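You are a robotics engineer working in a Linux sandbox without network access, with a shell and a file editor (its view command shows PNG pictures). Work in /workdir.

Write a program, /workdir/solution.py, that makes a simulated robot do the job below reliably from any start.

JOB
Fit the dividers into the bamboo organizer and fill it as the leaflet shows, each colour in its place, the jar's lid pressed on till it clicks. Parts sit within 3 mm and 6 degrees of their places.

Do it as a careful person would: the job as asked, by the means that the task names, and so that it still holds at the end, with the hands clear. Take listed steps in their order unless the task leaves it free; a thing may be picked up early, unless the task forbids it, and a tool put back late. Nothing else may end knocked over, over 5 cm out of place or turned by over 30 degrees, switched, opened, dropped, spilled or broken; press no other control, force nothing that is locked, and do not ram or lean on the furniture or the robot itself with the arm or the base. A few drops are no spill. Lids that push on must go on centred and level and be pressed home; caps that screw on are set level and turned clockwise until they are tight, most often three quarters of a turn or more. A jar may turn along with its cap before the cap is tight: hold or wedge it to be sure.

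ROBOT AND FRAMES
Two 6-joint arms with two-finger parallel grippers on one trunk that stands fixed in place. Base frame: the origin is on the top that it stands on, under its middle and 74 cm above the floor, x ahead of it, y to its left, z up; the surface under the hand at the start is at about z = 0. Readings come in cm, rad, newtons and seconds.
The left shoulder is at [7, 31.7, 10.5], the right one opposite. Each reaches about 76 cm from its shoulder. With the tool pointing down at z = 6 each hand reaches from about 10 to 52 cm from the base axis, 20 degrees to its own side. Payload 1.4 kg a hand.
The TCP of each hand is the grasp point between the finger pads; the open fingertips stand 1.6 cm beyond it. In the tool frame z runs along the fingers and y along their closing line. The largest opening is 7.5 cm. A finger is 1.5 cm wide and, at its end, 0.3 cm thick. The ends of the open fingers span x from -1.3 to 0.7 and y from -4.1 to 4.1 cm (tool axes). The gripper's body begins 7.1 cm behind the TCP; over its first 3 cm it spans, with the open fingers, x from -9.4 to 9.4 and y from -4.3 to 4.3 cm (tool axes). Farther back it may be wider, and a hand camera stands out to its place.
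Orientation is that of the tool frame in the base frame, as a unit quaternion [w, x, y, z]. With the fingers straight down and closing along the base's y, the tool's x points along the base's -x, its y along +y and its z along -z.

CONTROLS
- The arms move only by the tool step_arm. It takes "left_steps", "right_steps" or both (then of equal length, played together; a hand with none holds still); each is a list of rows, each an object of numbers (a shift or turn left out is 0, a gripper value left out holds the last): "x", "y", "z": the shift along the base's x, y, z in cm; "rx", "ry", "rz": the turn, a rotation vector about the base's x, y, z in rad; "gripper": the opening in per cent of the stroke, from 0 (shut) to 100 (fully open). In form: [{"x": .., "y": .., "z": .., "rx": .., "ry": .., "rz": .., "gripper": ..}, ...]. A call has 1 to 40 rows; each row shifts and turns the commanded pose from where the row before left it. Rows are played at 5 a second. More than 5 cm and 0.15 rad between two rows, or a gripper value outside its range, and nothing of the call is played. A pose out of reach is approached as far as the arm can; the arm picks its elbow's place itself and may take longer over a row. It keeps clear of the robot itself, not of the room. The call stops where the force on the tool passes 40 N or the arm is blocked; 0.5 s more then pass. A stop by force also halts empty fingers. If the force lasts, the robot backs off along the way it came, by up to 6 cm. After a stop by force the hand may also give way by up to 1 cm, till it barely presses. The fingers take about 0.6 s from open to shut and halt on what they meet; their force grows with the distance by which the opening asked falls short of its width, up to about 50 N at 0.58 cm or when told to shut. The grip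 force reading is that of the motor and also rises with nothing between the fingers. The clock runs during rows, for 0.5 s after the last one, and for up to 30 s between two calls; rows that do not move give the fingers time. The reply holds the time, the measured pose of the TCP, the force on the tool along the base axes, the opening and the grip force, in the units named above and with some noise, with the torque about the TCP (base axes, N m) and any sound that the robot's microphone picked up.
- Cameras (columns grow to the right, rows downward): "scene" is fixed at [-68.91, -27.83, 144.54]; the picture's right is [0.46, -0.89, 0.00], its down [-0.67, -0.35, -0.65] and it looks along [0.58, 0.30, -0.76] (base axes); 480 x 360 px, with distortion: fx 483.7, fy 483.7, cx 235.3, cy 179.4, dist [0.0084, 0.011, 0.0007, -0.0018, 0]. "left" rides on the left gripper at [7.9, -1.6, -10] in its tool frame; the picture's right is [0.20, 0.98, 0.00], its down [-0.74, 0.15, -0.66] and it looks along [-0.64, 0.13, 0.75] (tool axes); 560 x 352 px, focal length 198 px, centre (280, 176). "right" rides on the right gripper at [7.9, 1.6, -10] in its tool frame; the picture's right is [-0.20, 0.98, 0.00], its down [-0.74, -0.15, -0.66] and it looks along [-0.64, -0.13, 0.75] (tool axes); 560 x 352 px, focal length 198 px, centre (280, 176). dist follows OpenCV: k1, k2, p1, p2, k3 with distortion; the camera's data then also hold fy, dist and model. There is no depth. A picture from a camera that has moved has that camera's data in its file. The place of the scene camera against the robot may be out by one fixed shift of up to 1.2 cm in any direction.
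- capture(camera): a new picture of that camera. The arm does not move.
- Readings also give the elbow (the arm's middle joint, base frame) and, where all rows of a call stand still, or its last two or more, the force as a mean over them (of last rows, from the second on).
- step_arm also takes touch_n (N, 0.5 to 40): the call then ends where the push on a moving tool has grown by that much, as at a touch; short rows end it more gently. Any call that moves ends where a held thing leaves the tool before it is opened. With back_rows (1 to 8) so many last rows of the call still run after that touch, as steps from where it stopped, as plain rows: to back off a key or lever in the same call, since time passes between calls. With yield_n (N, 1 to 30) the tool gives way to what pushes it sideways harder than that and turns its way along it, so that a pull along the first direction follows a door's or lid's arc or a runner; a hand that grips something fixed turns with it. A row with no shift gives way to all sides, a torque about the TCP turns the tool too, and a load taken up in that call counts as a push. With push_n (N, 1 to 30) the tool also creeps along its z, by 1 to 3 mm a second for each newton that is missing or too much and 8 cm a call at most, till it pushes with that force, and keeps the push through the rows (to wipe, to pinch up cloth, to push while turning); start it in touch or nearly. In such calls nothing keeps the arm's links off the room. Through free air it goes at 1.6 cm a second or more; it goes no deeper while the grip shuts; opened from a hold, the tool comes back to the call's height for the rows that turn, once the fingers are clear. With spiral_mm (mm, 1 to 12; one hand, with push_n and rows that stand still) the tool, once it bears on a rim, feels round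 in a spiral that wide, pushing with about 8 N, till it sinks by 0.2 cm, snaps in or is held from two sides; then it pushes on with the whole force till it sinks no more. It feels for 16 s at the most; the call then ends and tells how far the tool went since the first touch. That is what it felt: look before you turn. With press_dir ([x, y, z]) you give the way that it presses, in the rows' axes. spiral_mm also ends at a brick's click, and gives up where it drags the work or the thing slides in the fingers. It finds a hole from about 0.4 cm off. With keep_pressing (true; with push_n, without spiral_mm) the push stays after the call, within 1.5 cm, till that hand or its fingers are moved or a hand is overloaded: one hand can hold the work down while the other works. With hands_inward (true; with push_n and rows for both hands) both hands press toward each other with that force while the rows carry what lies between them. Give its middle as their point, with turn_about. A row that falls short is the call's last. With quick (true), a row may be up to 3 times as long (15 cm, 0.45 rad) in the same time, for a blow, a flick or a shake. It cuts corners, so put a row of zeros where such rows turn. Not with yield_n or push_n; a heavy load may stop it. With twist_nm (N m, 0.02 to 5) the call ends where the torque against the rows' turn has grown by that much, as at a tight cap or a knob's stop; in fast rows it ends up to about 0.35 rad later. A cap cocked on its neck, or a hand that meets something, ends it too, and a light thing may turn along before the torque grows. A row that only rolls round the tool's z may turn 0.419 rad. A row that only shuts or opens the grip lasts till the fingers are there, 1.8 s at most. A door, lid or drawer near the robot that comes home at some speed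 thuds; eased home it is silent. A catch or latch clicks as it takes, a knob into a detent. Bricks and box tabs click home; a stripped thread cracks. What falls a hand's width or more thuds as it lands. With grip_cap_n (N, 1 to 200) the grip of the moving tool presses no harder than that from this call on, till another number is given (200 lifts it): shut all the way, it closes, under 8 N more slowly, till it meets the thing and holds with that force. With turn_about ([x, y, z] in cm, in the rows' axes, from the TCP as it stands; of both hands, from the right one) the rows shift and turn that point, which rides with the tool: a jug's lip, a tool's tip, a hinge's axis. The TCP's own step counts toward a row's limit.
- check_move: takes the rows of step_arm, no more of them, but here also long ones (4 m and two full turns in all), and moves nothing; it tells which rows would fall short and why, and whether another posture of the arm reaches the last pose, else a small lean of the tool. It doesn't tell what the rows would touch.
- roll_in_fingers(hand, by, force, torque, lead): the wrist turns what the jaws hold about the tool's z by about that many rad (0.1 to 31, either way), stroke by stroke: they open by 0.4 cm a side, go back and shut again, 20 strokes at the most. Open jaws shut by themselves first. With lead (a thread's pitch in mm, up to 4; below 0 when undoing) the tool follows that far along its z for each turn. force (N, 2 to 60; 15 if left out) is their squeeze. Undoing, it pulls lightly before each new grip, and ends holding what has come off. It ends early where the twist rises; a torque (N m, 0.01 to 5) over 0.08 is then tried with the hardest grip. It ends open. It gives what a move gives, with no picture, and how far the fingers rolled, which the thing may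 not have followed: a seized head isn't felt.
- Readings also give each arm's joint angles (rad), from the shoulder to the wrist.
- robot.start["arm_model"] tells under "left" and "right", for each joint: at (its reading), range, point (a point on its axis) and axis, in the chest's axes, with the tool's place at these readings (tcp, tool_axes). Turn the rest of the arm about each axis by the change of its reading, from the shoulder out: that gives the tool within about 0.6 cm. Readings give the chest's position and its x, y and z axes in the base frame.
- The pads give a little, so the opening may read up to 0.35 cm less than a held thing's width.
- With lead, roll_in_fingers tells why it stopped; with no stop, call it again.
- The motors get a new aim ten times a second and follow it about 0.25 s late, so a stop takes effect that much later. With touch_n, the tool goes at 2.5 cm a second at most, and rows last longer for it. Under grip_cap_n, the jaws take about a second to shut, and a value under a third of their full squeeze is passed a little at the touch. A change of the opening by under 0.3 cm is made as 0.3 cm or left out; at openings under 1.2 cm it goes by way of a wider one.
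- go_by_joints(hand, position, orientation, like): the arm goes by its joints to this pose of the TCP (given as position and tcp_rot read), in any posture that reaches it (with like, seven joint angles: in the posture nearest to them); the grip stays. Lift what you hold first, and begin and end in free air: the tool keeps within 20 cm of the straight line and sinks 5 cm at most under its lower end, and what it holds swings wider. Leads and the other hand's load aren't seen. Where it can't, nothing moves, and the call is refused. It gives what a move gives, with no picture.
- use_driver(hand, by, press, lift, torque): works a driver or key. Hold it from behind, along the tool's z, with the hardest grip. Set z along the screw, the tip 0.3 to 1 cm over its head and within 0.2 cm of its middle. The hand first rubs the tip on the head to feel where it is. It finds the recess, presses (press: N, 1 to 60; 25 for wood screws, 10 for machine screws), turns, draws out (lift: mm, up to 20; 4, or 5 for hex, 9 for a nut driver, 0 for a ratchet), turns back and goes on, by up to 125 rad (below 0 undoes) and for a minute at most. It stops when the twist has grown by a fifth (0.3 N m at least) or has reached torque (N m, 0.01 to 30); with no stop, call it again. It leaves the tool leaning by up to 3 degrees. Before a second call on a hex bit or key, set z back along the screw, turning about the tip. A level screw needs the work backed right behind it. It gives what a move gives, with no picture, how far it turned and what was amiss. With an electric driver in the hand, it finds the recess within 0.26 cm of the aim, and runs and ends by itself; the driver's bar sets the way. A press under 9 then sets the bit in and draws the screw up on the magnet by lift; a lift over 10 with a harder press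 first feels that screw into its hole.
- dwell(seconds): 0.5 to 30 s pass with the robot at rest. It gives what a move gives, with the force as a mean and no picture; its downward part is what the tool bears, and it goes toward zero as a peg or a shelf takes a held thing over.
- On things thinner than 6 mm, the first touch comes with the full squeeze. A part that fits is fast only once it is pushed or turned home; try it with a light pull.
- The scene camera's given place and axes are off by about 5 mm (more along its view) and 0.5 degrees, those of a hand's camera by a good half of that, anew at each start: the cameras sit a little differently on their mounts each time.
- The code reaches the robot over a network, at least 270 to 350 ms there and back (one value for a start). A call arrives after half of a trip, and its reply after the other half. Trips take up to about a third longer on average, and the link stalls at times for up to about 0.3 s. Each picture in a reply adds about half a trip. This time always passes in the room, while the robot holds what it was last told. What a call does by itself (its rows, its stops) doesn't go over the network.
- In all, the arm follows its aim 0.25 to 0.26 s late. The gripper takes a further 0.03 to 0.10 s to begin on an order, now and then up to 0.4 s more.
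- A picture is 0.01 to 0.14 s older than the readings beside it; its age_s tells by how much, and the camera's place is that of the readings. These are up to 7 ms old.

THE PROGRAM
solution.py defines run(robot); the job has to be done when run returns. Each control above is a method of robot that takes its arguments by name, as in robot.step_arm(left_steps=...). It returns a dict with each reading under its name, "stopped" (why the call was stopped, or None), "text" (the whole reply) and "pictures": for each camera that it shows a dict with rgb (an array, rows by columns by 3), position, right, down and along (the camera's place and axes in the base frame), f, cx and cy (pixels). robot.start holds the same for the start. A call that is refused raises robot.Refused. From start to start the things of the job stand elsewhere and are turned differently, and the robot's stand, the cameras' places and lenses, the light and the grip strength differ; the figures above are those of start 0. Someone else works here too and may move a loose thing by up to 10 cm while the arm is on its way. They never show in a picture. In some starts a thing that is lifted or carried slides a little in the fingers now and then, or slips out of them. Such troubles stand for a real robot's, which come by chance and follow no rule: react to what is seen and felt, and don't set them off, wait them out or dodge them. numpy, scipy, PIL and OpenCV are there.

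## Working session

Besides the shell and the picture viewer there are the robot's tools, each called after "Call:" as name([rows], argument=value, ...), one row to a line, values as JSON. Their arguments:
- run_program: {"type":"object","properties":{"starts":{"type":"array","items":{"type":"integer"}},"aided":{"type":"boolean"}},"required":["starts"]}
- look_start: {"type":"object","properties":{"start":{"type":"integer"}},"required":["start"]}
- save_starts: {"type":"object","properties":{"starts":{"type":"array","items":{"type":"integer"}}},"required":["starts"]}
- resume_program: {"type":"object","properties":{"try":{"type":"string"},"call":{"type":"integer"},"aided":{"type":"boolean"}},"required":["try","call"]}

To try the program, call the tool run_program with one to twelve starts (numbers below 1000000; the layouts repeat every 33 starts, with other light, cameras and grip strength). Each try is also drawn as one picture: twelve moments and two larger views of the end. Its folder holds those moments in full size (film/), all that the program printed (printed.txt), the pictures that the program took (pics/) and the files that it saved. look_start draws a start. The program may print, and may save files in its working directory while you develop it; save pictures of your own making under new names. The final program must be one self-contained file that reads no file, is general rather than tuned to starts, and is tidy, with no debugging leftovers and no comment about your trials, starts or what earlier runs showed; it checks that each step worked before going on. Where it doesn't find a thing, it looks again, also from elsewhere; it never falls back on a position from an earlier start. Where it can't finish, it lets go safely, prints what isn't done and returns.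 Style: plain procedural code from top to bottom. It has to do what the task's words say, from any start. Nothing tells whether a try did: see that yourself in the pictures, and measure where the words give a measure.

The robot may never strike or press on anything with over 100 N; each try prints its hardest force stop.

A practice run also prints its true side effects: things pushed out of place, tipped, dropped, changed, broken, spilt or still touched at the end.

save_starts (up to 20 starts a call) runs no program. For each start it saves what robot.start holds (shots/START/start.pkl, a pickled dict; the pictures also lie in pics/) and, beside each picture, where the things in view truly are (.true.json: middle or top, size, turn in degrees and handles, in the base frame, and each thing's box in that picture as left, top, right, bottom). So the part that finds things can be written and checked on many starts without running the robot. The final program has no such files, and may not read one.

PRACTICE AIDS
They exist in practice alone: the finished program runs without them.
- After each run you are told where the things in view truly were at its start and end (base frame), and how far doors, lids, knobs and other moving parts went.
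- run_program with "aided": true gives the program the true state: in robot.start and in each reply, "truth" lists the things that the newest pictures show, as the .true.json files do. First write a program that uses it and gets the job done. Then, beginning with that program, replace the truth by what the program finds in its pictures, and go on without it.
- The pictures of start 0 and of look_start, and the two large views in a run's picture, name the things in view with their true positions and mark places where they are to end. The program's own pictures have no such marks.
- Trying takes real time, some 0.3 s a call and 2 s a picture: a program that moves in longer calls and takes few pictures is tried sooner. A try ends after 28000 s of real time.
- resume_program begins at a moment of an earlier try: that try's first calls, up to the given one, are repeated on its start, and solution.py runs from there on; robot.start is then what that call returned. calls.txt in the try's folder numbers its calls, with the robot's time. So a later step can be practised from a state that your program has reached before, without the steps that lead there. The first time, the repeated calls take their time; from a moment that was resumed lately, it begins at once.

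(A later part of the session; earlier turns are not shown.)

```bash
cd /workdir; grep -n -v '  st ' runs/040_start37/log.txt | grep -E 'TRIAL|TROUBLE|regrip|grip|TRUE' | cut -c1-230 | sed -n 1,80p; cat tools/devrun.py
```

```text
1:  52 TRUE moved bamboo organizer [45.5  9.2  2.3] -> [39.8  8.6  2.3] tilt 0
2:  71 grip first long divider cost 1.5 [ 0.46 -0.    3.77] tilt 32
3:  87 TRUE inhand first long divider [0.45 0.44 0.42] tilt 1 (1) op 0.29
14: 109 TRIAL 5 [0.06 0.12 0.31] OK  [ 1.48  1.58 -0.05] [ 0.02 -0.22] true z 5.1 tilt 1 
25: 132 TRIAL 6 [0.06 0.12 0.31] OK  [ 1.21  1.5  -0.13] [ 0.06 -0.26] true z 5.2 tilt 2 
34: 153 TRUE inhand first long divider [0.25 0.71 0.05] tilt 5 (5) op 0.29
35: 153 TRIAL 4 [0.06 0.12 0.31] OK  [0.86 0.89 0.01] [-0.02  0.71] true z 5.7 tilt 5 
36: 155 TRUE inhand first long divider [ 0.16  0.57 -0.15] tilt 5 (5) op 0.29
47: 173 TRUE moved bamboo organizer [40.2  8.3  2.3] -> [39.9  9.1  2.3] tilt 0
48: 173 TRIAL 3 [0.06 0.12 0.31] OK  [1.2  0.52 0.75] [-0.1   0.32] true z 5.7 tilt 1 
59: 196 TRIAL 3 [-0.07 -0.03  0.02] BAD [ 1.19 -0.09  0.08] [-0.39 -0.61] true z 6.0 tilt 3 
67: 215 TRUE moved bamboo organizer [39.9  9.1  2.3] -> [40.9  8.2  2.3] tilt 0
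68: 215 TRIAL 4 [-0.07 -0.03  0.02] BAD [ 0.37 -0.2  -0.87] [ 0.05 -0.17] true z 6.4 tilt 1 early
69: 220 TRUE inhand first long divider [ 0.64  0.01 -0.72] tilt 1 (0) op 0.29
70: 223 TRUE inhand first long divider [ 0.94 -0.09 -0.91] tilt 2 (-2) op 0.29
71: 228 TRUE inhand first long divider [ 0.94  0.08 -1.39] tilt 4 (0) op 0.29
82: 242 TRUE inhand first long divider [ 0.99  0.18 -1.49] tilt 12 (11) op 0.29
83: 242 TRIAL 6 [-0.07 -0.03  0.02] BAD [ 0.45  0.05 -0.49] [-0.15  0.43] true z 4.6 tilt 12 
84: 244 TRUE inhand first long divider [ 0.83 -0.03 -2.11] tilt 13 (12) op 0.29
85: 247 TRUE inhand first long divider [ 0.86  0.14 -1.81] tilt 14 (14) op 0.29
86: 247 TROUBLE the first long divider or its place has moved
87: 250 TRUE inhand first long divider [ 0.86  0.07 -1.88] tilt 14 (14) op 0.29
88: 253 TRUE inhand first long divider [ 0.8   0.06 -1.75] tilt 14 (13) op 0.29
89: 253 TROUBLE the first long divider or its place has moved
90: 256 TRUE inhand first long divider [ 0.94  0.11 -1.8 ] tilt 13 (13) op 0.29
91: 259 TRUE inhand first long divider [ 0.89  0.02 -1.78] tilt 13 (13) op 0.29
92: 259 TROUBLE the first long divider or its place has moved
93: 262 TRUE inhand first long divider [ 0.94  0.09 -1.93] tilt 13 (13) op 0.29
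94: 265 TRUE inhand first long divider [ 0.9   0.04 -1.76] tilt 13 (13) op 0.29
95: 265 TROUBLE the first long divider or its place has moved
96: 268 TRUE inhand first long divider [ 0.92  0.02 -1.85] tilt 13 (12) op 0.29
97: 271 TRUE inhand first long divider [ 0.84 -0.04 -1.75] tilt 13 (13) op 0.29
98: 271 TROUBLE the first long divider or its place has moved
99: 274 TRUE inhand first long divider [ 0.89  0.   -1.89] tilt 13 (12) op 0.29
100: 277 TRUE inhand first long divider [ 0.93  0.03 -1.72] tilt 13 (13) op 0.29
101: 277 TROUBLE the first long divider or its place has moved
102: 280 TRUE inhand first long divider [ 1.    0.12 -1.88] tilt 13 (12) op 0.29
103: 283 TRUE inhand first long divider [ 0.95  0.07 -1.76] tilt 13 (13) op 0.29
104: 283 TROUBLE the first long divider or its place has moved
105: 286 TRUE inhand first long divider [ 0.89  0.01 -1.92] tilt 13 (12) op 0.29
106: 289 TRUE inhand first long divider [ 0.9   0.05 -1.69] tilt 13 (13) op 0.29
107: 289 TROUBLE the first long divider or its place has moved
108: 292 TRUE inhand first long divider [ 0.89  0.01 -1.97] tilt 12 (11) op 0.29
119: 315 TRUE moved bamboo organizer [42.3  6.7  2.3] -> [42.   7.4  2.3] tilt 0
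120: 315 TRIAL 3 [-0.13  0.26 -0.14] OK  [1.33 0.63 0.69] [-0.1   0.18] true z 5.6 tilt 2 
121: 317 regrip
122: 327 TRUE inhand first long divider [ 0.63  0.39 -0.1 ] tilt 6 (5) op 0.29
133: 349 TRUE moved bamboo organizer [42.   7.4  2.3] -> [42.7  6.6  2.3] tilt 0
134: 349 TRIAL 6 [ 0.07 -0.11 -0.12] OK  [ 1.59  1.72 -0.22] [ 0.02 -0.48] true z 5.0 tilt 0 
143: 372 TRUE inhand first long divider [0.28 0.64 0.04] tilt 6 (5) op 0.29
144: 372 TRIAL 4 [ 0.07 -0.11 -0.12] BAD [-0.01  1.98  0.16] [-0.08  0.51] true z 5.6 tilt 6 
145: 374 regrip
146: 383 TRUE inhand first long divider [0.64 0.51 0.02] tilt 7 (6) op 0.29
157: 401 TRUE moved bamboo organizer [42.9  6.4  2.3] -> [42.6  7.3  2.3] tilt 0
158: 401 TRIAL 3 [ 0.07 -0.11 -0.12] BAD [ 0.92 -0.09  0.25] [-0.25  1.11] true z 6.2 tilt 3 
169: 427 TRUE inhand first long divider [0.38 0.74 0.06] tilt 6 (6) op 0.29
170: 427 TRIAL 5 [ 0.07 -0.11 -0.12] BAD [-0.02  1.99 -0.04] [-0.18 -0.84] true z 5.6 tilt 6 
171: 429 regrip
172: 439 TRUE inhand first long divider [ 0.71  0.43 -0.01] tilt 6 (6) op 0.29
183: 462 TRIAL 3 [-0.03  0.07  0.15] OK  [1.16 0.63 0.53] [-0.06  0.31] true z 5.7 tilt 1 
191: 481 TRUE moved bamboo organizer [42.7  7.6  2.3] -> [43.6  6.6  2.3] tilt 0
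192: 481 TRIAL 4 [-0.03  0.07  0.15] BAD [ 0.16 -0.03 -0.84] [ 0.06 -0.6 ] true z 6.5 tilt 1 early
203: 507 TRIAL 6 [-0.03  0.07  0.15] OK  [ 1.34  1.44 -0.49] [ 0.02 -0.23] true z 5.2 tilt 1 
214: 534 TRIAL 5 [-0.03  0.07  0.15] OK  [ 1.46  1.45 -0.22] [ 0.04 -0.19] true z 5.1 tilt 0 
223: 556 TRUE inhand first long divider [ 0.31  0.71 -0.02] tilt 6 (5) op 0.29
224: 556 TRIAL 4 [ 0.03 -0.02 -0.02] BAD [-0.03  1.96  0.17] [-0.01  0.3 ] true z 5.6 tilt 6 
225: 558 regrip
226: 568 TRUE inhand first long divider [ 0.72  0.44 -0.08] tilt 7 (7) op 0.29
237: 590 TRIAL 6 [ 0.03 -0.02 -0.02] OK  [ 1.58  1.58 -0.18] [ 0.05 -0.25] true z 5.0 tilt 0 
248: 615 TRUE moved bamboo organizer [44.   6.3  2.3] -> [43.7  7.1  2.3] tilt 0
249: 615 TRIAL 3 [ 0.03 -0.02 -0.02] BAD [ 0.81 -0.11  0.25] [-0.17  0.74] true z 6.2 tilt 2 
260: 637 TRIAL 5 [ 0.03 -0.02 -0.02] OK  [ 1.25  1.33 -0.28] [ 0.04 -0.11] true z 5.3 tilt 1 
271: 662 TRIAL 6 [-0.11  0.14  0.66] OK  [ 1.47  1.51 -0.31] [ 0.06 -0.47] true z 5.1 tilt 1 
280: 686 TRIAL 4 [-0.11  0.14  0.66] BAD [-0.02  1.85 -0.2 ] [0.2  0.84] true z 5.7 tilt 5 
281: 688 regrip
282: 697 TRUE inhand first long divider [ 0.64  0.4  -0.03] tilt 7 (7) op 0.29
293: 718 TRIAL 3 [-0.11  0.14  0.66] OK  [1.22 0.55 0.57] [-0.05  0.4 ] true z 5.6 tilt 2 
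304: 743 TRUE moved bamboo organizer [43.9  6.9  2.3] -> [44.7  5.8  2.3] tilt 0
305: 743 TRIAL 5 [-0.11  0.14  0.66] OK  [ 1.67  1.35 -0.35] [ 0.03 -0.2 ] true z 5.1 tilt 1 
316: 767 TRIAL 6 [ 0.06 -0.03  0.22] OK  [ 1.77  1.9  -0.15] [ 0.07 -0.05] true z 4.8 tilt 1 
"""dev harness: counts calls, logs to log.txt, stores snapshots"""
import sys,pickle,os,time,traceback,copy; sys.path.insert(0,'/workdir'); sys.path.insert(0,'/workdir/tools')
os.environ['OMP_NUM_THREADS']='1'
import main as M
from main import *
np.set_printoptions(precision=2,suppress=True,linewidth=200)
D=SimpleNamespace(n=0,looks=0,truth=None,t0=time.time())
def log(*a):
    with open('log.txt','a') as f: print('%4d'%D.n,*a,file=f)
def snapshot():
    return {k:v for k,v in vars(S).items() if k not in('robot','reply')}|{'reply':{k:v for k,v in S.reply.items() if k!='pictures'},'calls':D.n,'looks':D.looks}
def save(tag): pickle.dump(snapshot(),open(f'snap_{tag}.pkl','wb')); log('SNAP',tag)
def restore(path):
    d=pickle.load(open(path,'rb')); D.n=d.pop('calls'); D.looks=d.pop('looks'); vars(S).update(d)
class Wrap:
    def __init__(s,r): s.r=r; s.start=r.start; s.Refused=r.Refused
    def step_arm(s,**k):
        D.n+=1; r=s.r.step_arm(**k)
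        if r['stopped']: log('STOP',r['stopped'])
        if 'heard' in r['text']: log('SOUND',r.get('heard'))
        return r
    def check_move(s,**k):
        D.n+=1; r=s.r.check_move(**k)
        if 'every row' not in r['text']: log('check',r['text'][28:110])
        return r
    def capture(s,**k):
        D.n+=1; r=s.r.capture(**k); D.truth=r.get('truth'); D.looks+=1
        if D.truth: watch(D.truth)
        if k['camera']=='left':
            d=snapshot(); d['covariance']=d['covariance']; p=dict(r['pictures']['left'])
            pickle.dump((d,p,D.truth),open('look_%04d.pkl'%D.n,'wb'))
        return r
def pol(T):
    o=T[:2,3]-ARM_BASE; az=np.arctan2(o[1],o[0]); return 'r%.0f az%.0f h%.0f'%(norm(o),az/DEG,wrap(yaw_of(T)+np.pi-az)/DEG)
def tilt(G): return np.arctan2(G[:2,2]@-G[:2,0],-G[2,2]*norm(G[:2,0]))/DEG
def trace(k,name,a,b):
    if k=='grip': log('grip',name,'cost %.1f'%a,b[:3,3],'tilt %.0f'%tilt(b))
    elif k=='handle': log('handle',name,np.array(a),b[:3,3],'tilt %.0f'%tilt(b))
    elif k=='way': log('way',name,a,pol(b[0]),'->',pol(b[-1]))
    elif k in('over','start','started'): log(k,name,deg(a),b)
    elif k=='snap': log('RESULT',name,a); save(name.replace(' ','_'))
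    elif k=='flip': log('flip',np.array(name))
    elif k in SHAPES or k=='fingers': pass
    elif k=='follow':
        if a and a.share<0.6: log('weak',name,'%.2f len %d'%(a.share,a.length))
    elif k=='found':
        if a[:3,3].any(): log('FOUND',name,a[:3,3],'->',place_of(name)[:3,3])
    elif k=='located': log(k,name,a[:3,3],'axis',a[:3,2],np.array(b).ravel())
    elif k=='middle': log(k,name,a,b)
    elif k=='press': log(k,'%.2f'%a,b)
    elif k=='sits': log('SITS',name,deg(a),'LOST' if b else '')
    elif k=='trouble': log('TROUBLE',name,a,'at',[f.name for f in traceback.extract_tb(a.__traceback__)][1:])
    else: log(k,name,a,b)
M.TRACE=trace
def begin(robot,snap=None):
    S.robot=Wrap(robot)
    if snap: restore(snap)
    else: start_estimates(robot.start)
def deg(t): return np.r_[t[:3],t[3:]/DEG]
def status(name):
    log('  off',deg(off_seat(name)),'lag',difference(S.aim,S.reading)[:3],'F',np.array(S.reply['left_contact_force']),'op %.2f'%S.opening,'inhand',deg(to_twist(inverse(D.grip)@relative(name,'hand'))) if S.held else '')
def begin_at(robot,run,call,closely=()):
    """resume right after the capture of a look"""
    d,p,tr=pickle.load(open(f'/workdir/runs/{run}/look_{call:04d}.pkl','rb')); D.n=d.pop('calls'); D.looks=d.pop('looks'); vars(S).update(d)
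    S.robot=SimpleNamespace(capture=lambda camera:{'pictures':{'left':p}}); look(*closely); S.robot=Wrap(robot)

NAMES={'organizer':'bamboo organizer','stand':'lipstick stand','jar':'cotton swab jar','lid':'jar lid'}
def true_name(n): return NAMES.get(n) or (' '.join(n.split()[-2:]).replace('polish','nail polish'))
D.seen={}; D.hand=None
def watch(truth):
    """log true disturbances: things that moved on the table, parts that slid in the fingers"""
    for t in truth:
        n=t['name']
        if 'divider' in n or 'centre' not in t: continue
        c=np.array(t['centre']); old=D.seen.get(n); D.seen[n]=(c,t['tilt'])
        mine=[k for k in SHAPES if true_name(k)==n]
        if old and not(mine and S.frames[mine[0]].parent) and (norm(c-old[0])>0.7 or abs(t['tilt']-old[1])>10): log('TRUE moved',n,old[0],'->',c,'tilt',t['tilt'])
    if S.held in PARTS and S.frames[S.held].parent=='hand':
        n=S.held; c=(place_of(n)@pose(z=SHAPES[n].half[2]))[:3,3]; ts=[t for t in truth if t['name']==true_name(n)]
        if ts:
            t=min(ts,key=lambda t:norm(t['centre']-c)); e=t['centre']-c; et=t['tilt']-np.arccos(min(1,place_of(n)[2,2]))/DEG
            if abs(e[2])>0.35 or abs(et)>4: log('TRUE inhand',n,e,'tilt',t['tilt'],'(%.0f)'%et,'op',S.opening)

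def final(robot):
    tr=(robot.capture(camera='scene').get('truth') or [])
    o=[t for t in tr if t['name']=='bamboo organizer']
    if not o: return
    O=pose(*o[0]['centre'][:2],0,o[0]['yaw']*DEG); out=[]
    for n,p in PARTS.items():
        P=O@(p.place if p.home=='organizer' else PARTS[p.home].place@p.place); c=carry(P,SHAPES[n].middle)[0]
        ts=[t for t in tr if t['name']==true_name(n)]
        if not ts: out.append(n[:3]+':?'); continue
        t=min(ts,key=lambda t:norm(t['centre']-c)); e=t['centre']-c
        if norm(e[:2])>0.19 or abs(e[2])>0.7 or t['tilt']>3: out.append('%s:%.2f/%.1f/%.0f'%(n[:3],norm(e[:2]),e[2],t['tilt']))
    log('FINAL',*out)
```

```bash
cd /workdir; cat src/e_seeing.py; ls runs/040_start37 runs/040_start37/pics | head -30
```

```text
# ---------------------------------------------------------------- finding and following things

LOOSE_THINGS = ['organizer', 'rack', 'stand', 'jar', 'lid', *POLISHES, *LIPSTICKS]
WOOD = {COLOUR_NAMES.index(colour) for colour in ('bamboo', 'pale', 'brown')}


def colour_of_table(pictures):
    """The commonest colour near the arm's base, where the pictures show mostly table."""
    pixels = np.vstack([picture['rgb'][:130:4, ::4].reshape(-1, 3) for picture in pictures]) + 6.0
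    colour = np.median(pixels, 0)
    for tolerance in (0.3, 0.15, 0.08, 0.05):
        red, green, blue = np.log(pixels / colour).T
        alike = (np.maximum(abs(red - green), abs(blue - green)) < tolerance) & (abs(green) < 0.5)
        colour = np.median(pixels[alike], 0)
    return colour - 6


def recall(view):
    """Put the estimated hand where it was when the picture was taken."""
    note_reading(view.reading)
    view.clear = clear_of_hand(view, FINGERS)


def corners_of(names):
    """The corners of these things, in the first one's frame."""
    return np.vstack([carry(relative(name, names[0]), SHAPES[name].corners) for name in names])


def paint_outline(canvas, pixels, value):
    cv2.fillConvexPoly(canvas, cv2.convexHull(np.int32(pixels.clip(-3e3, 3e3) * 16)), value, shift=4)


def unexplained(view, names):
    """The part of the picture that neither the hand nor these things cover."""
    free = np.uint8(view.clear)
    for name in names:
        paint_outline(free, project(view, carry(relative(name, 'camera'), SHAPES[name].corners)), 0)
    return cv2.erode(free, np.ones((3, 3)))


def blobs_of(view, names, explained):
    """The largest patches with the colours of these things that no other thing explains."""
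    colours = {colour for name in names for colour in SHAPES[name].colours if colour > BLACK}
    colours |= WOOD if colours & WOOD else set()
    free = unexplained(view, [other for other in explained if colours & set(SHAPES[other].colours)
                              or other == 'leaflet' and colours & WOOD])
    mask = free * (view.likely[list(colours)].sum(0) > 0.5 * view.likely.sum(0) + 0.3)
    mask = cv2.morphologyEx(cv2.morphologyEx(mask, cv2.MORPH_OPEN, np.ones((3, 3))),
                            cv2.MORPH_CLOSE, np.ones((3, 3)))
    _, labels, stats, _ = cv2.connectedComponentsWithStats(mask)
    largest = [k + 1 for k in np.argsort(-stats[1:, cv2.CC_STAT_AREA])[:4]
               if stats[k + 1, cv2.CC_STAT_AREA] > 50]
    return [cv2.findNonZero(np.uint8(labels == k))[:, 0].astype(float) for k in largest], free


def best_draw(score, seeds, spread, stages):
    """Search at random for the values with the highest score, in ever narrower stages."""
    random = np.random.default_rng(0)
    for width, count in stages:
        steps = random.normal(size=(count, len(spread))) * spread * width
        draws = np.vstack([seeds, np.resize(seeds, steps.shape) + steps])
        scores = score(draws)
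        seeds = draws[np.argsort(-scores)[:count // 25]]
    return seeds[0], scores.max()


def match_blob(view, blob, free, corners):
    """The pose on the table whose outline best covers the blob, and how well it does."""
    scale = min(1.0, 50 / np.ptp(blob, axis=0).max())
    free = cv2.resize(free, None, fx=scale, fy=scale, interpolation=cv2.INTER_NEAREST)
    patch = np.zeros_like(free)
    paint_outline(patch, blob * scale, 1)
    patch &= free
    corners = corners[ConvexHull(corners).vertices]
    eye, ray = place_of('camera')[:3, 3], rays_through(view, blob.mean(0))
    middle = eye + ray * (corners[:, 2].mean() - eye[2]) / min(ray[2], -0.05)
    size = norm(corners[:, :2]).max()
    doubt = np.sqrt(uncertainty('camera')[3:, 3:].trace()) * norm(middle - eye) / 2

    def overlap(pixels):
        canvas = np.zeros_like(free)
        paint_outline(canvas, pixels * scale, 1)
        return cv2.countNonZero(canvas & patch) / cv2.countNonZero(canvas & free | patch)

    def score(draws):
        outlines = project(view, carry(inverse(place_of('camera')) @ pose(*draws.T), corners))
        return np.array([overlap(pixels) for pixels in outlines]) - 0.01 * np.square(draws[:, 2] / doubt)

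    best, match = best_draw(score, [[*middle[:2], 0, 0]], [size + 1, size + 1, doubt, 3],
                            [(0.4, 400), (0.2, 200), (0.08, 150), (0.03, 80)])
    return pose(*best * [1, 1, 0, 1]), match


def match_tops(view, name):
    """Poses on the table where the picture, redrawn from above, shows this white thing's top."""
    model, cell = SHAPES[name], 0.25
    top = 2 * model.half[2]
    grid = np.dstack(np.meshgrid(np.arange(-15, 70, cell), np.arange(-35, 65, cell), top))
    pixels = project(view, carry(inverse(place_of('camera')), grid))
    whiteness = view.features[..., 2] - 2 * abs(view.features[..., :2]).sum(-1)
    plan = sample(whiteness.clip(-0.8, 0.8) * view.clear, pixels)
    plan += np.random.default_rng(0).normal(0, 0.05, plan.shape).astype(np.float32)
    size = int(model.half.max() / cell) + 5
    patch = np.dstack(np.meshgrid(*[np.arange(-size, size + 1) * cell] * 2, top - 0.05))
    matches = []
    for yaw in np.arange(0, 180, 10 if name == 'stand' else 180) * DEG:
        points = carry(pose(yaw=-yaw), patch)
        heights = np.einsum('yxk,pfk->yxpf', points, model.planes[..., :3]) + model.planes[..., 3]
        gap = heights.max(-1).min(-1)
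        counts = (abs(points[..., :2]) < model.half[:2]).all(-1) if name == 'stand' else gap < 0.9
        match = cv2.matchTemplate(plan, np.float32(gap < 0), cv2.TM_CCOEFF_NORMED, mask=np.uint8(counts))
        for _ in range(3):
            _, score, _, (column, row) = cv2.minMaxLoc(match)
            matches.append((pose(*grid[row + size, column + size, :2], 0, yaw), score))
            cv2.circle(match, (column, row), size, 0, -1)
    return [match for match in matches if match[1] > 0.62]


def find_leaflet(views):
    """Find the leaflet as the sheet that covers most of the printed cream paper in the pictures."""
    across, up = combinations(np.linspace(-20.5, 20.5, 16), np.linspace(0.02, 0.98, 13))
    points = np.c_[14 * up, across, 26.5 * up]
    S.known = [name for name in S.known if name != 'leaflet']
    others = np.vstack([carry(place_of(name), SHAPES[name].middle + SHAPES[name].half * [(1, 1, 0), (1, -1, 0),
                                                                                         (-1, 1, 0), (-1, -1, 0)])
                        for name in S.known])
    cameras, votes = [], []
    for view in views:
        recall(view)
        cameras.append(inverse(place_of('camera')))
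        redness, blueness, brightness = cv2.split(view.features)
        free, overexposed = unexplained(view, S.known), view.rgb[..., 0] > 248
        paper = np.minimum((redness - 0.015) / 0.03 + 9 * overexposed, brightness / 0.15).clip(-0.7, 1)
        paper = cv2.morphologyEx(np.float32(paper), cv2.MORPH_CLOSE, np.ones((9, 9)))
        near_print = cv2.dilate(np.uint8(free * (redness - blueness > 0.3)), np.ones((81, 81)))
        votes.append(cv2.blur(np.minimum(paper, near_print) * free, (9, 9)))

    def score(draws, nearest=22):
        places, total = pose(*draws[:, :2].T, 0, draws[:, 2]), 0
        for view, camera, vote in zip(views, cameras, votes):
            poses = camera @ places
            seen = carry(poses, points)
            facing = (poses[:, :3, 3] * (poses[:, :3, :3] @ [0.88, 0, -0.47])).sum(-1).clip(0)
            total += facing * (sample(vote, project(view, seen)) / seen[..., 2].clip(nearest) ** 3).sum(1)
        inside = ([7, 21] - abs(carry(inverse(places), others)[..., :2] - [7, 0])).min(-1).max(-1)
        return total * np.exp(-0.1 * inside.clip(0))

    starts = about_base(*combinations(np.arange(25, 90, 5), np.arange(-80, 41, 6) * DEG, np.arange(-1.2, 1.3, 0.3)))
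    best, match = best_draw(score, np.c_[starts[:, :2, 3], yaw_of(starts) + np.pi], [4, 4, 0.2],
                            [(0.5, 2000), (0.7, 2000), (0.35, 800)])
    if match > 0.02:
        # Close views get their full weight only now, since any pale patch near the camera would outvote the sheet.
        best = best_draw(lambda draws: score(draws, 12), [best], [4, 4, 0.2], [(1, 1500), (0.5, 800), (0.15, 400)])[0]
        set_frame('leaflet', None, pose(*best[:2], 0, best[2]), EXACT)
        S.known.append('leaflet')
    TRACE('leaflet', best, match, None)


def find(view, name, bar=0.0):
    """Look anywhere on the table for a fit of a thing, with its riders, over the bar. Tells if there is one."""
    names = riding_with(name) if name in S.known or name != 'rack' else ['rack', *DIVIDERS]
    others = [other for other in S.known if other not in names]
    missed = bar or name in S.lost or name not in S.known
    if name in ('stand', 'lid'):
        matches = match_tops(view, name) if missed else []
    else:
        blobs, free = blobs_of(view, names, others if missed else S.known)
        corners = corners_of(names)[48 if name in LIPSTICKS else 0:]
        matches = [match_blob(view, blob, free, corners) for blob in blobs]
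        matches = [match for match in matches if match[1] > 0.65]
    core = SHAPES[name].middle + SHAPES[name].half * np.vstack([np.eye(3), -np.eye(3)]) * 0.6
    matches = [(place, score) for place, score in matches if norm(place[:2, 3] - ARM_BASE) < 90 and
               clearance(place[None], np.c_[core, np.zeros(6)], others + ROBOT_PARTS, 0)[0] > 0]
    frame = S.frames[name]
    before = frame.parent, frame.local, S.covariance.copy()
    places = [place for place, _ in sorted(matches, key=lambda match: -match[1])[:3]]
    if name == 'rack' and name not in S.known:
        places += [place @ pose(yaw=np.pi) for place in places]
    elif name in ('organizer', 'rack') and name in S.known:
        places = [place @ pose(yaw=np.pi * ((inverse(place) @ frame.local)[0, 0] < 0)) for place in places]
    fits = []
    for place in places:
        set_frame(name, None, place, EXACT)
        loosen_on_table(name, 0.8, 0.1)
        result = fit(view, names)
        TRACE(name, 0, result, place)
        boxy = name in ('stand', 'rack') or name == 'organizer' and name in S.known
        if agrees(result, 0.75) and result.quality > bar and (
                not boxy or result.creases > 0.6 and result.length > 8 * SHAPES[name].half.sum()):
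            fits.append((result, place))
    if not fits:
        frame.parent, frame.local, S.covariance = before
        return False
    result, place = max(fits, key=lambda pair: pair[0].quality)
    set_frame(name, None, place, EXACT)
    loosen_on_table(name, 20, 1)
    update(name, 'camera', 0.1 * result.information, result.twist)
    S.known += [other for other in names if other not in S.known]
    S.lost.discard(name)
    TRACE('found', name, before[1], None)
    return True


def turn_organizer_right(views, margin=1.0):
    """Tell the organizer's ends apart by which way round its grooves fit the pictures. Tells if it was wrong."""
    frame, found = S.frames['organizer'], []
    for _ in range(2):
        found.append(0)
        for view in views:
            recall(view)
            result = fit(view, ['organizer'])
            found[-1] += result.creases * result.length if result else 0
        frame.local = frame.local @ pose(yaw=np.pi)
    TRACE('flip', found, None, None)
    wrong = found[1] > margin * found[0]
    if wrong:
        set_frame('organizer', None, frame.local @ pose(yaw=np.pi), [0.2, 0.2, 0.005, 5e-4, 5e-4, 0.01])
    return wrong


def turn_lid_right(view):
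    """Tell from close by which side up the lid lies. On its hollow side the rim is brighter than the inside."""
    place, angles = place_of('lid'), np.arange(36) * 10 * DEG
    rings = np.array([2.42, 2.05])[:, None, None] * np.c_[np.cos(angles), np.sin(angles), 0 * angles]
    pixels = project(view, carry(relative('lid', 'camera'), rings + [0, 0, 1.4 * (place[2, 2] > 0)]))
    rim, inside = sample(view.features, pixels)[..., 2]
    close = norm(relative('lid', 'camera')[:3, 3]) < 23 and sample(view.clear, pixels).mean() > 0.9
    if close and place[2, 2] * np.sign(np.median(rim - inside) - 0.18) > 0.95:
        set_frame('lid', None, place @ pose(z=1.4, roll=np.pi), np.repeat([0.2, 0.01], 3))


def TRACE(*a):
    pass


def agrees(result, share=0.6):
    return result is not None and result.length >= 40 and result.trust > share


def allow_for_moving(name):
    """Allow for a thing having slid in the fingers, in its slot or on the table."""
    if name == S.held:
        loosen(name, [0.4, 0.02, 0.4, 0.004, 0.07, 0.004], relative('hand', name) @ PADS)
    elif name in DIVIDERS and S.frames[name].parent:
        loosen(name, [0.5, 0.07, 0.5, 0.08 if S.frames[name].parent == 'rack' else 0.01, 0.06, 0.005])
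    else:
        loosen_on_table(name, 0.7, 0.08)


def colour_cover(view, name, twist):
    """How many more pixels show a thing's own colour than not, where it would lie after this twist."""
    frame, local = S.frames[name], S.frames[name].local
    frame.local = local @ from_twist(twist)
    outline = np.zeros(view.clear.shape, np.uint8)
    paint_outline(outline, project(view, carry(relative(name, 'camera'), SHAPES[name].corners)), 1)
    rows, columns = 2 * np.array(np.nonzero((outline * view.clear)[::2, ::2]))
    colours = cast(rays_through(view, np.c_[columns, rows]), [name])[1]
    frame.local, likely = local, view.likely[:, rows, columns]
    votes = 2 * likely[colours, np.arange(len(rows))] / (likely.sum(0) + 0.3) - 1
    return 4 * votes[colours > BLACK].sum()


def fit_if_moved(view, name, result):
    """A clearly better fit that allows for a thing having moved, or else the given one."""
    frame = S.frames[name]
    local, covariance = frame.local, S.covariance
    best, bar = (result, local, covariance), max(result.score + 2.4 if result else 0, 2.5)
    cover = colour_cover(view, name, EXACT) if name == S.held and name not in DIVIDERS else None
    for swing in np.arange(-48, 49, 8) * DEG if name == S.held and not agrees(result, 0.7) else [0]:
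        frame.local, S.covariance = PADS @ pose(pitch=swing) @ inverse(PADS) @ local, covariance.copy()
        allow_for_moving(name)
        wider = fit(view, riding_with(name))
        if agrees(wider, 0.65) and wider.score > bar and (
                cover is None or colour_cover(view, name, wider.twist) >= cover):
            if wider.surprise > 12 and name != S.held:
                loosen_on_table(name, 5, 0.5)
            best, bar = (wider, frame.local, S.covariance), wider.score
    result, frame.local, S.covariance = best
    return result


def follow(view, name):
    """Update a thing from the picture. If its place is seen to be empty, it counts as lost."""
    result = fit(view, riding_with(name))
    if name == S.held or agrees(result, -1) and (result.share < 0.75 or result.surprise > 20):
        result = fit_if_moved(view, name, result)
    # A box that has slid along its walls still fits in part.
    doubtful = name in ('organizer', 'rack') and result and result.length > 150 and result.quality < 1.5
    if doubtful and find(view, name, result.quality + 0.15):
        result = fit(view, riding_with(name))
    TRACE('follow', name, result, None)
    if agrees(result):
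        update(name, 'camera', result.information, result.twist)
        view.seen.add(name)
        S.lost.discard(name)
    elif result and result.share < 0.4 and result.length > 70:
        S.lost.add(name)


def observe(view, closely=(), sought=LOOSE_THINGS):
    """Take in a picture: the camera's pose, the things that show, and those that moved."""
    recall(view)
    view.seen = set()
    resting = [name for name in S.known if name not in {*S.lost, *riding_with('hand'), 'leaflet'}]
    result = fit(view, resting) if resting else None
    if agrees(result, 0.7) and result.surprise < 70:
        update(resting[0], 'camera', 0.1 * result.information, result.twist)
    for name in S.known:
        if S.frames[name].parent in (None, 'hand') and name != 'leaflet' or name in closely:
            follow(view, name)
    if 'lid' in view.seen.intersection(closely) and S.frames['lid'].parent is None:
        turn_lid_right(view)
    for name in sought:
        may_have_moved = name in POLISHES + LIPSTICKS + ['jar'] and S.frames[name].parent is None
        missed = name not in S.known or name in S.lost and name != S.held
        if name not in S.fallen and (missed or may_have_moved and name not in view.seen) and find(view, name):
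            follow(view, name)


def fit_fingers(view):
    """Learn from the outline of the empty fingers how the camera sits on the hand."""
    view.clear = clear_of_hand(view, [])
    result = fit(view, FINGERS)
    if agrees(result, 0.7):
        update(FINGERS[0], 'camera', 0.3 * result.information, result.twist)
    TRACE('fingers', 0, result, S.frames['camera'].local)
runs/040_start37:
calls.txt
film
film.png
log.txt
pics
printed.txt
solution.py

runs/040_start37/pics:
000_left.json
000_left.png
000_right.json
000_right.png
000_scene.json
000_scene.png
003_left.json
003_left.png
007_left.json
007_left.png
011_left.json
011_left.png
014_left.json
014_left.png
018_left.json
018_left.png
021_left.json
021_left.png
025_left.json
025_left.png
```

```bash
cd /workdir; sed -n 56,108p runs/040_start37/log.txt | cut -c1-160; ls runs/040_start37/pics | grep png | sed -n 40,90p | tr '\n' ' '
```

```text
 193   st [ 0.73 -0.34  0.29] -0.14 [ 0.  -0.6  1.4]
 194   st [ 0.81 -0.13  0.4 ] -0.22 [ 0.1 -1.3  3.1]
 195   st [1.   0.24 0.24] -0.15 [-0.5  0.7  4.5]
 196 TRIAL 3 [-0.07 -0.03  0.02] BAD [ 1.19 -0.09  0.08] [-0.39 -0.61] true z 6.0 tilt 3 
 208 over first long divider [ 0.15  0.04  5.11  0.12 -3.89  0.11] None
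 209   st [-1.69 -0.28  0.16] 0.01 [ 0.2 -0.2 -0.8]
 210   st [-1.63 -0.16  0.24] 0.04 [ 0.4 -0.2  0.5]
 211   st [-1.59 -0.12  0.23] 0.05 [-0.8  1.5  2.3]
 212   st [-1.23 -0.06 -0.27] -0.04 [-1.1  1.4  4.6]
 213   st [-0.97  0.07 -0.63] -0.02 [-1.6  1.   2.8]
 214   st [ 0.09  0.13 -1.09] -0.2 [1.3 0.3 3.3]
 215 TRUE moved bamboo organizer [39.9  9.1  2.3] -> [40.9  8.2  2.3] tilt 0
 215 TRIAL 4 [-0.07 -0.03  0.02] BAD [ 0.37 -0.2  -0.87] [ 0.05 -0.17] true z 6.4 tilt 1 early
 220 TRUE inhand first long divider [ 0.64  0.01 -0.72] tilt 1 (0) op 0.29
 223 TRUE inhand first long divider [ 0.94 -0.09 -0.91] tilt 2 (-2) op 0.29
 228 TRUE inhand first long divider [ 0.94  0.08 -1.39] tilt 4 (0) op 0.29
 232 over first long divider [ 0.66 -0.06  5.09  0.09 -4.39  0.01] None
 233   st [-1.63 -0.16  0.58] -0.03 [1.1 0.1 4. ]
 234   st [-1.54 -0.07  0.59] -0.0 [ 0.5 -0.8  4.2]
 235   st [-1.46  0.    0.55] -0.03 [-1.4  0.   3.2]
 236   st [-0.94  0.43  0.46] -0.06 [ 0.6 -0.5  3.5]
 237   st [-0.75  0.91  0.19] -0.07 [-1.   1.5  2.2]
 238   st [-0.71  1.03 -0.23] -0.05 [0.4 0.9 7. ]
 239   st [-0.24  0.77 -0.19] -0.22 [-2.6  1.6 14.1]
 240   st [ 0.17  0.47 -0.61] -0.13 [-1.4  2.1 12. ]
 241   st [ 0.67  0.33 -0.67] -0.16 [-4.6  5.1 20. ]
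 242 TRUE inhand first long divider [ 0.99  0.18 -1.49] tilt 12 (11) op 0.29
 242 TRIAL 6 [-0.07 -0.03  0.02] BAD [ 0.45  0.05 -0.49] [-0.15  0.43] true z 4.6 tilt 12 
 244 TRUE inhand first long divider [ 0.83 -0.03 -2.11] tilt 13 (12) op 0.29
 247 TRUE inhand first long divider [ 0.86  0.14 -1.81] tilt 14 (14) op 0.29
 247 TROUBLE the first long divider or its place has moved
 250 TRUE inhand first long divider [ 0.86  0.07 -1.88] tilt 14 (14) op 0.29
 253 TRUE inhand first long divider [ 0.8   0.06 -1.75] tilt 14 (13) op 0.29
 253 TROUBLE the first long divider or its place has moved
 256 TRUE inhand first long divider [ 0.94  0.11 -1.8 ] tilt 13 (13) op 0.29
 259 TRUE inhand first long divider [ 0.89  0.02 -1.78] tilt 13 (13) op 0.29
 259 TROUBLE the first long divider or its place has moved
 262 TRUE inhand first long divider [ 0.94  0.09 -1.93] tilt 13 (13) op 0.29
 265 TRUE inhand first long divider [ 0.9   0.04 -1.76] tilt 13 (13) op 0.29
 265 TROUBLE the first long divider or its place has moved
 268 TRUE inhand first long divider [ 0.92  0.02 -1.85] tilt 13 (12) op 0.29
 271 TRUE inhand first long divider [ 0.84 -0.04 -1.75] tilt 13 (13) op 0.29
 271 TROUBLE the first long divider or its place has moved
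 274 TRUE inhand first long divider [ 0.89  0.   -1.89] tilt 13 (12) op 0.29
 277 TRUE inhand first long divider [ 0.93  0.03 -1.72] tilt 13 (13) op 0.29
 277 TROUBLE the first long divider or its place has moved
 280 TRUE inhand first long divider [ 1.    0.12 -1.88] tilt 13 (12) op 0.29
 283 TRUE inhand first long divider [ 0.95  0.07 -1.76] tilt 13 (13) op 0.29
 283 TROUBLE the first long divider or its place has moved
 286 TRUE inhand first long divider [ 0.89  0.01 -1.92] tilt 13 (12) op 0.29
 289 TRUE inhand first long divider [ 0.9   0.05 -1.69] tilt 13 (13) op 0.29
 289 TROUBLE the first long divider or its place has moved
 292 TRUE inhand first long divider [ 0.89  0.01 -1.97] tilt 12 (11) op 0.29
159_left.png 161_left.png 164_left.png 168_left.png 171_left.png 182_left.png 184_left.png 187_left.png 190_left.png 193_left.png 204_left.png 206_left.png 210_left.png 212_left.png 216_left.png 229_left.png 232_left.png 235_left.png 237_left.png 241_left.png 250_left.png 252_left.png 255_left.png 258_left.png 264_left.png 279_left.png 281_left.png 284_left.png 288_left.png 291_left.png 294_left.png 297_left.png 300_left.png 304_left.png 307_left.png 310_left.png 313_left.png 316_left.png 319_left.png 323_left.png 326_left.png 329_left.png 332_left.png 335_left.png 337_left.png 343_left.png 357_left.png 359_left.png 370_left.png 373_left.png 376_left.png 
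```

```bash
cd /workdir; grep -n capture runs/040_start37/calls.txt | sed -n 40,75p | cut -c1-100 | tr '\n' ';'; python3 - <<'E'
import cv2,numpy as np
ims=[cv2.imread(f'/workdir/runs/040_start37/pics/{k:03d}_left.png') for k in (210,216,229,232,241,250,255,264,291)]
for im,k in zip(ims,(210,216,229,232,241,250,255,264,291)): cv2.putText(im,str(k),(5,20),0,0.7,(0,0,255),2)
cv2.imwrite('/workdir/v/m.png',np.vstack([np.hstack(ims[i:i+3]) for i in (0,3,6)]))
E
```

```text
140:140 214.6 s capture;143:143 217.4 s capture;153:153 231.4 s capture;155:155 234.7 s capture;158:158 237.6 s capture;160:160 239.5 s capture;163:163 242.2 s capture;173:173 259.9 s capture;175:175 263.8 s capture;178:178 266.5 s capture;180:180 268.4 s capture;184:184 272.1 s capture;196:196 292.1 s capture;198:198 295.9 s capture;201:201 298.9 s capture;203:203 300.8 s capture;207:207 304.6 s capture;215:215 315.1 s capture;217:217 318.5 s capture;220:220 320.9 s capture;223:223 323.6 s capture;228:228 329.2 s capture;242:242 355.5 s capture;244:244 359.2 s capture;247:247 362.4 s capture;250:250 367.0 s capture;253:253 369.8 s capture;256:256 374.3 s capture;259:259 377.4 s capture;262:262 381.9 s capture;265:265 384.9 s capture;268:268 389.4 s capture;271:271 392.4 s capture;274:274 396.8 s capture;277:277 399.7 s capture;280:280 404.3 s capture;
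```

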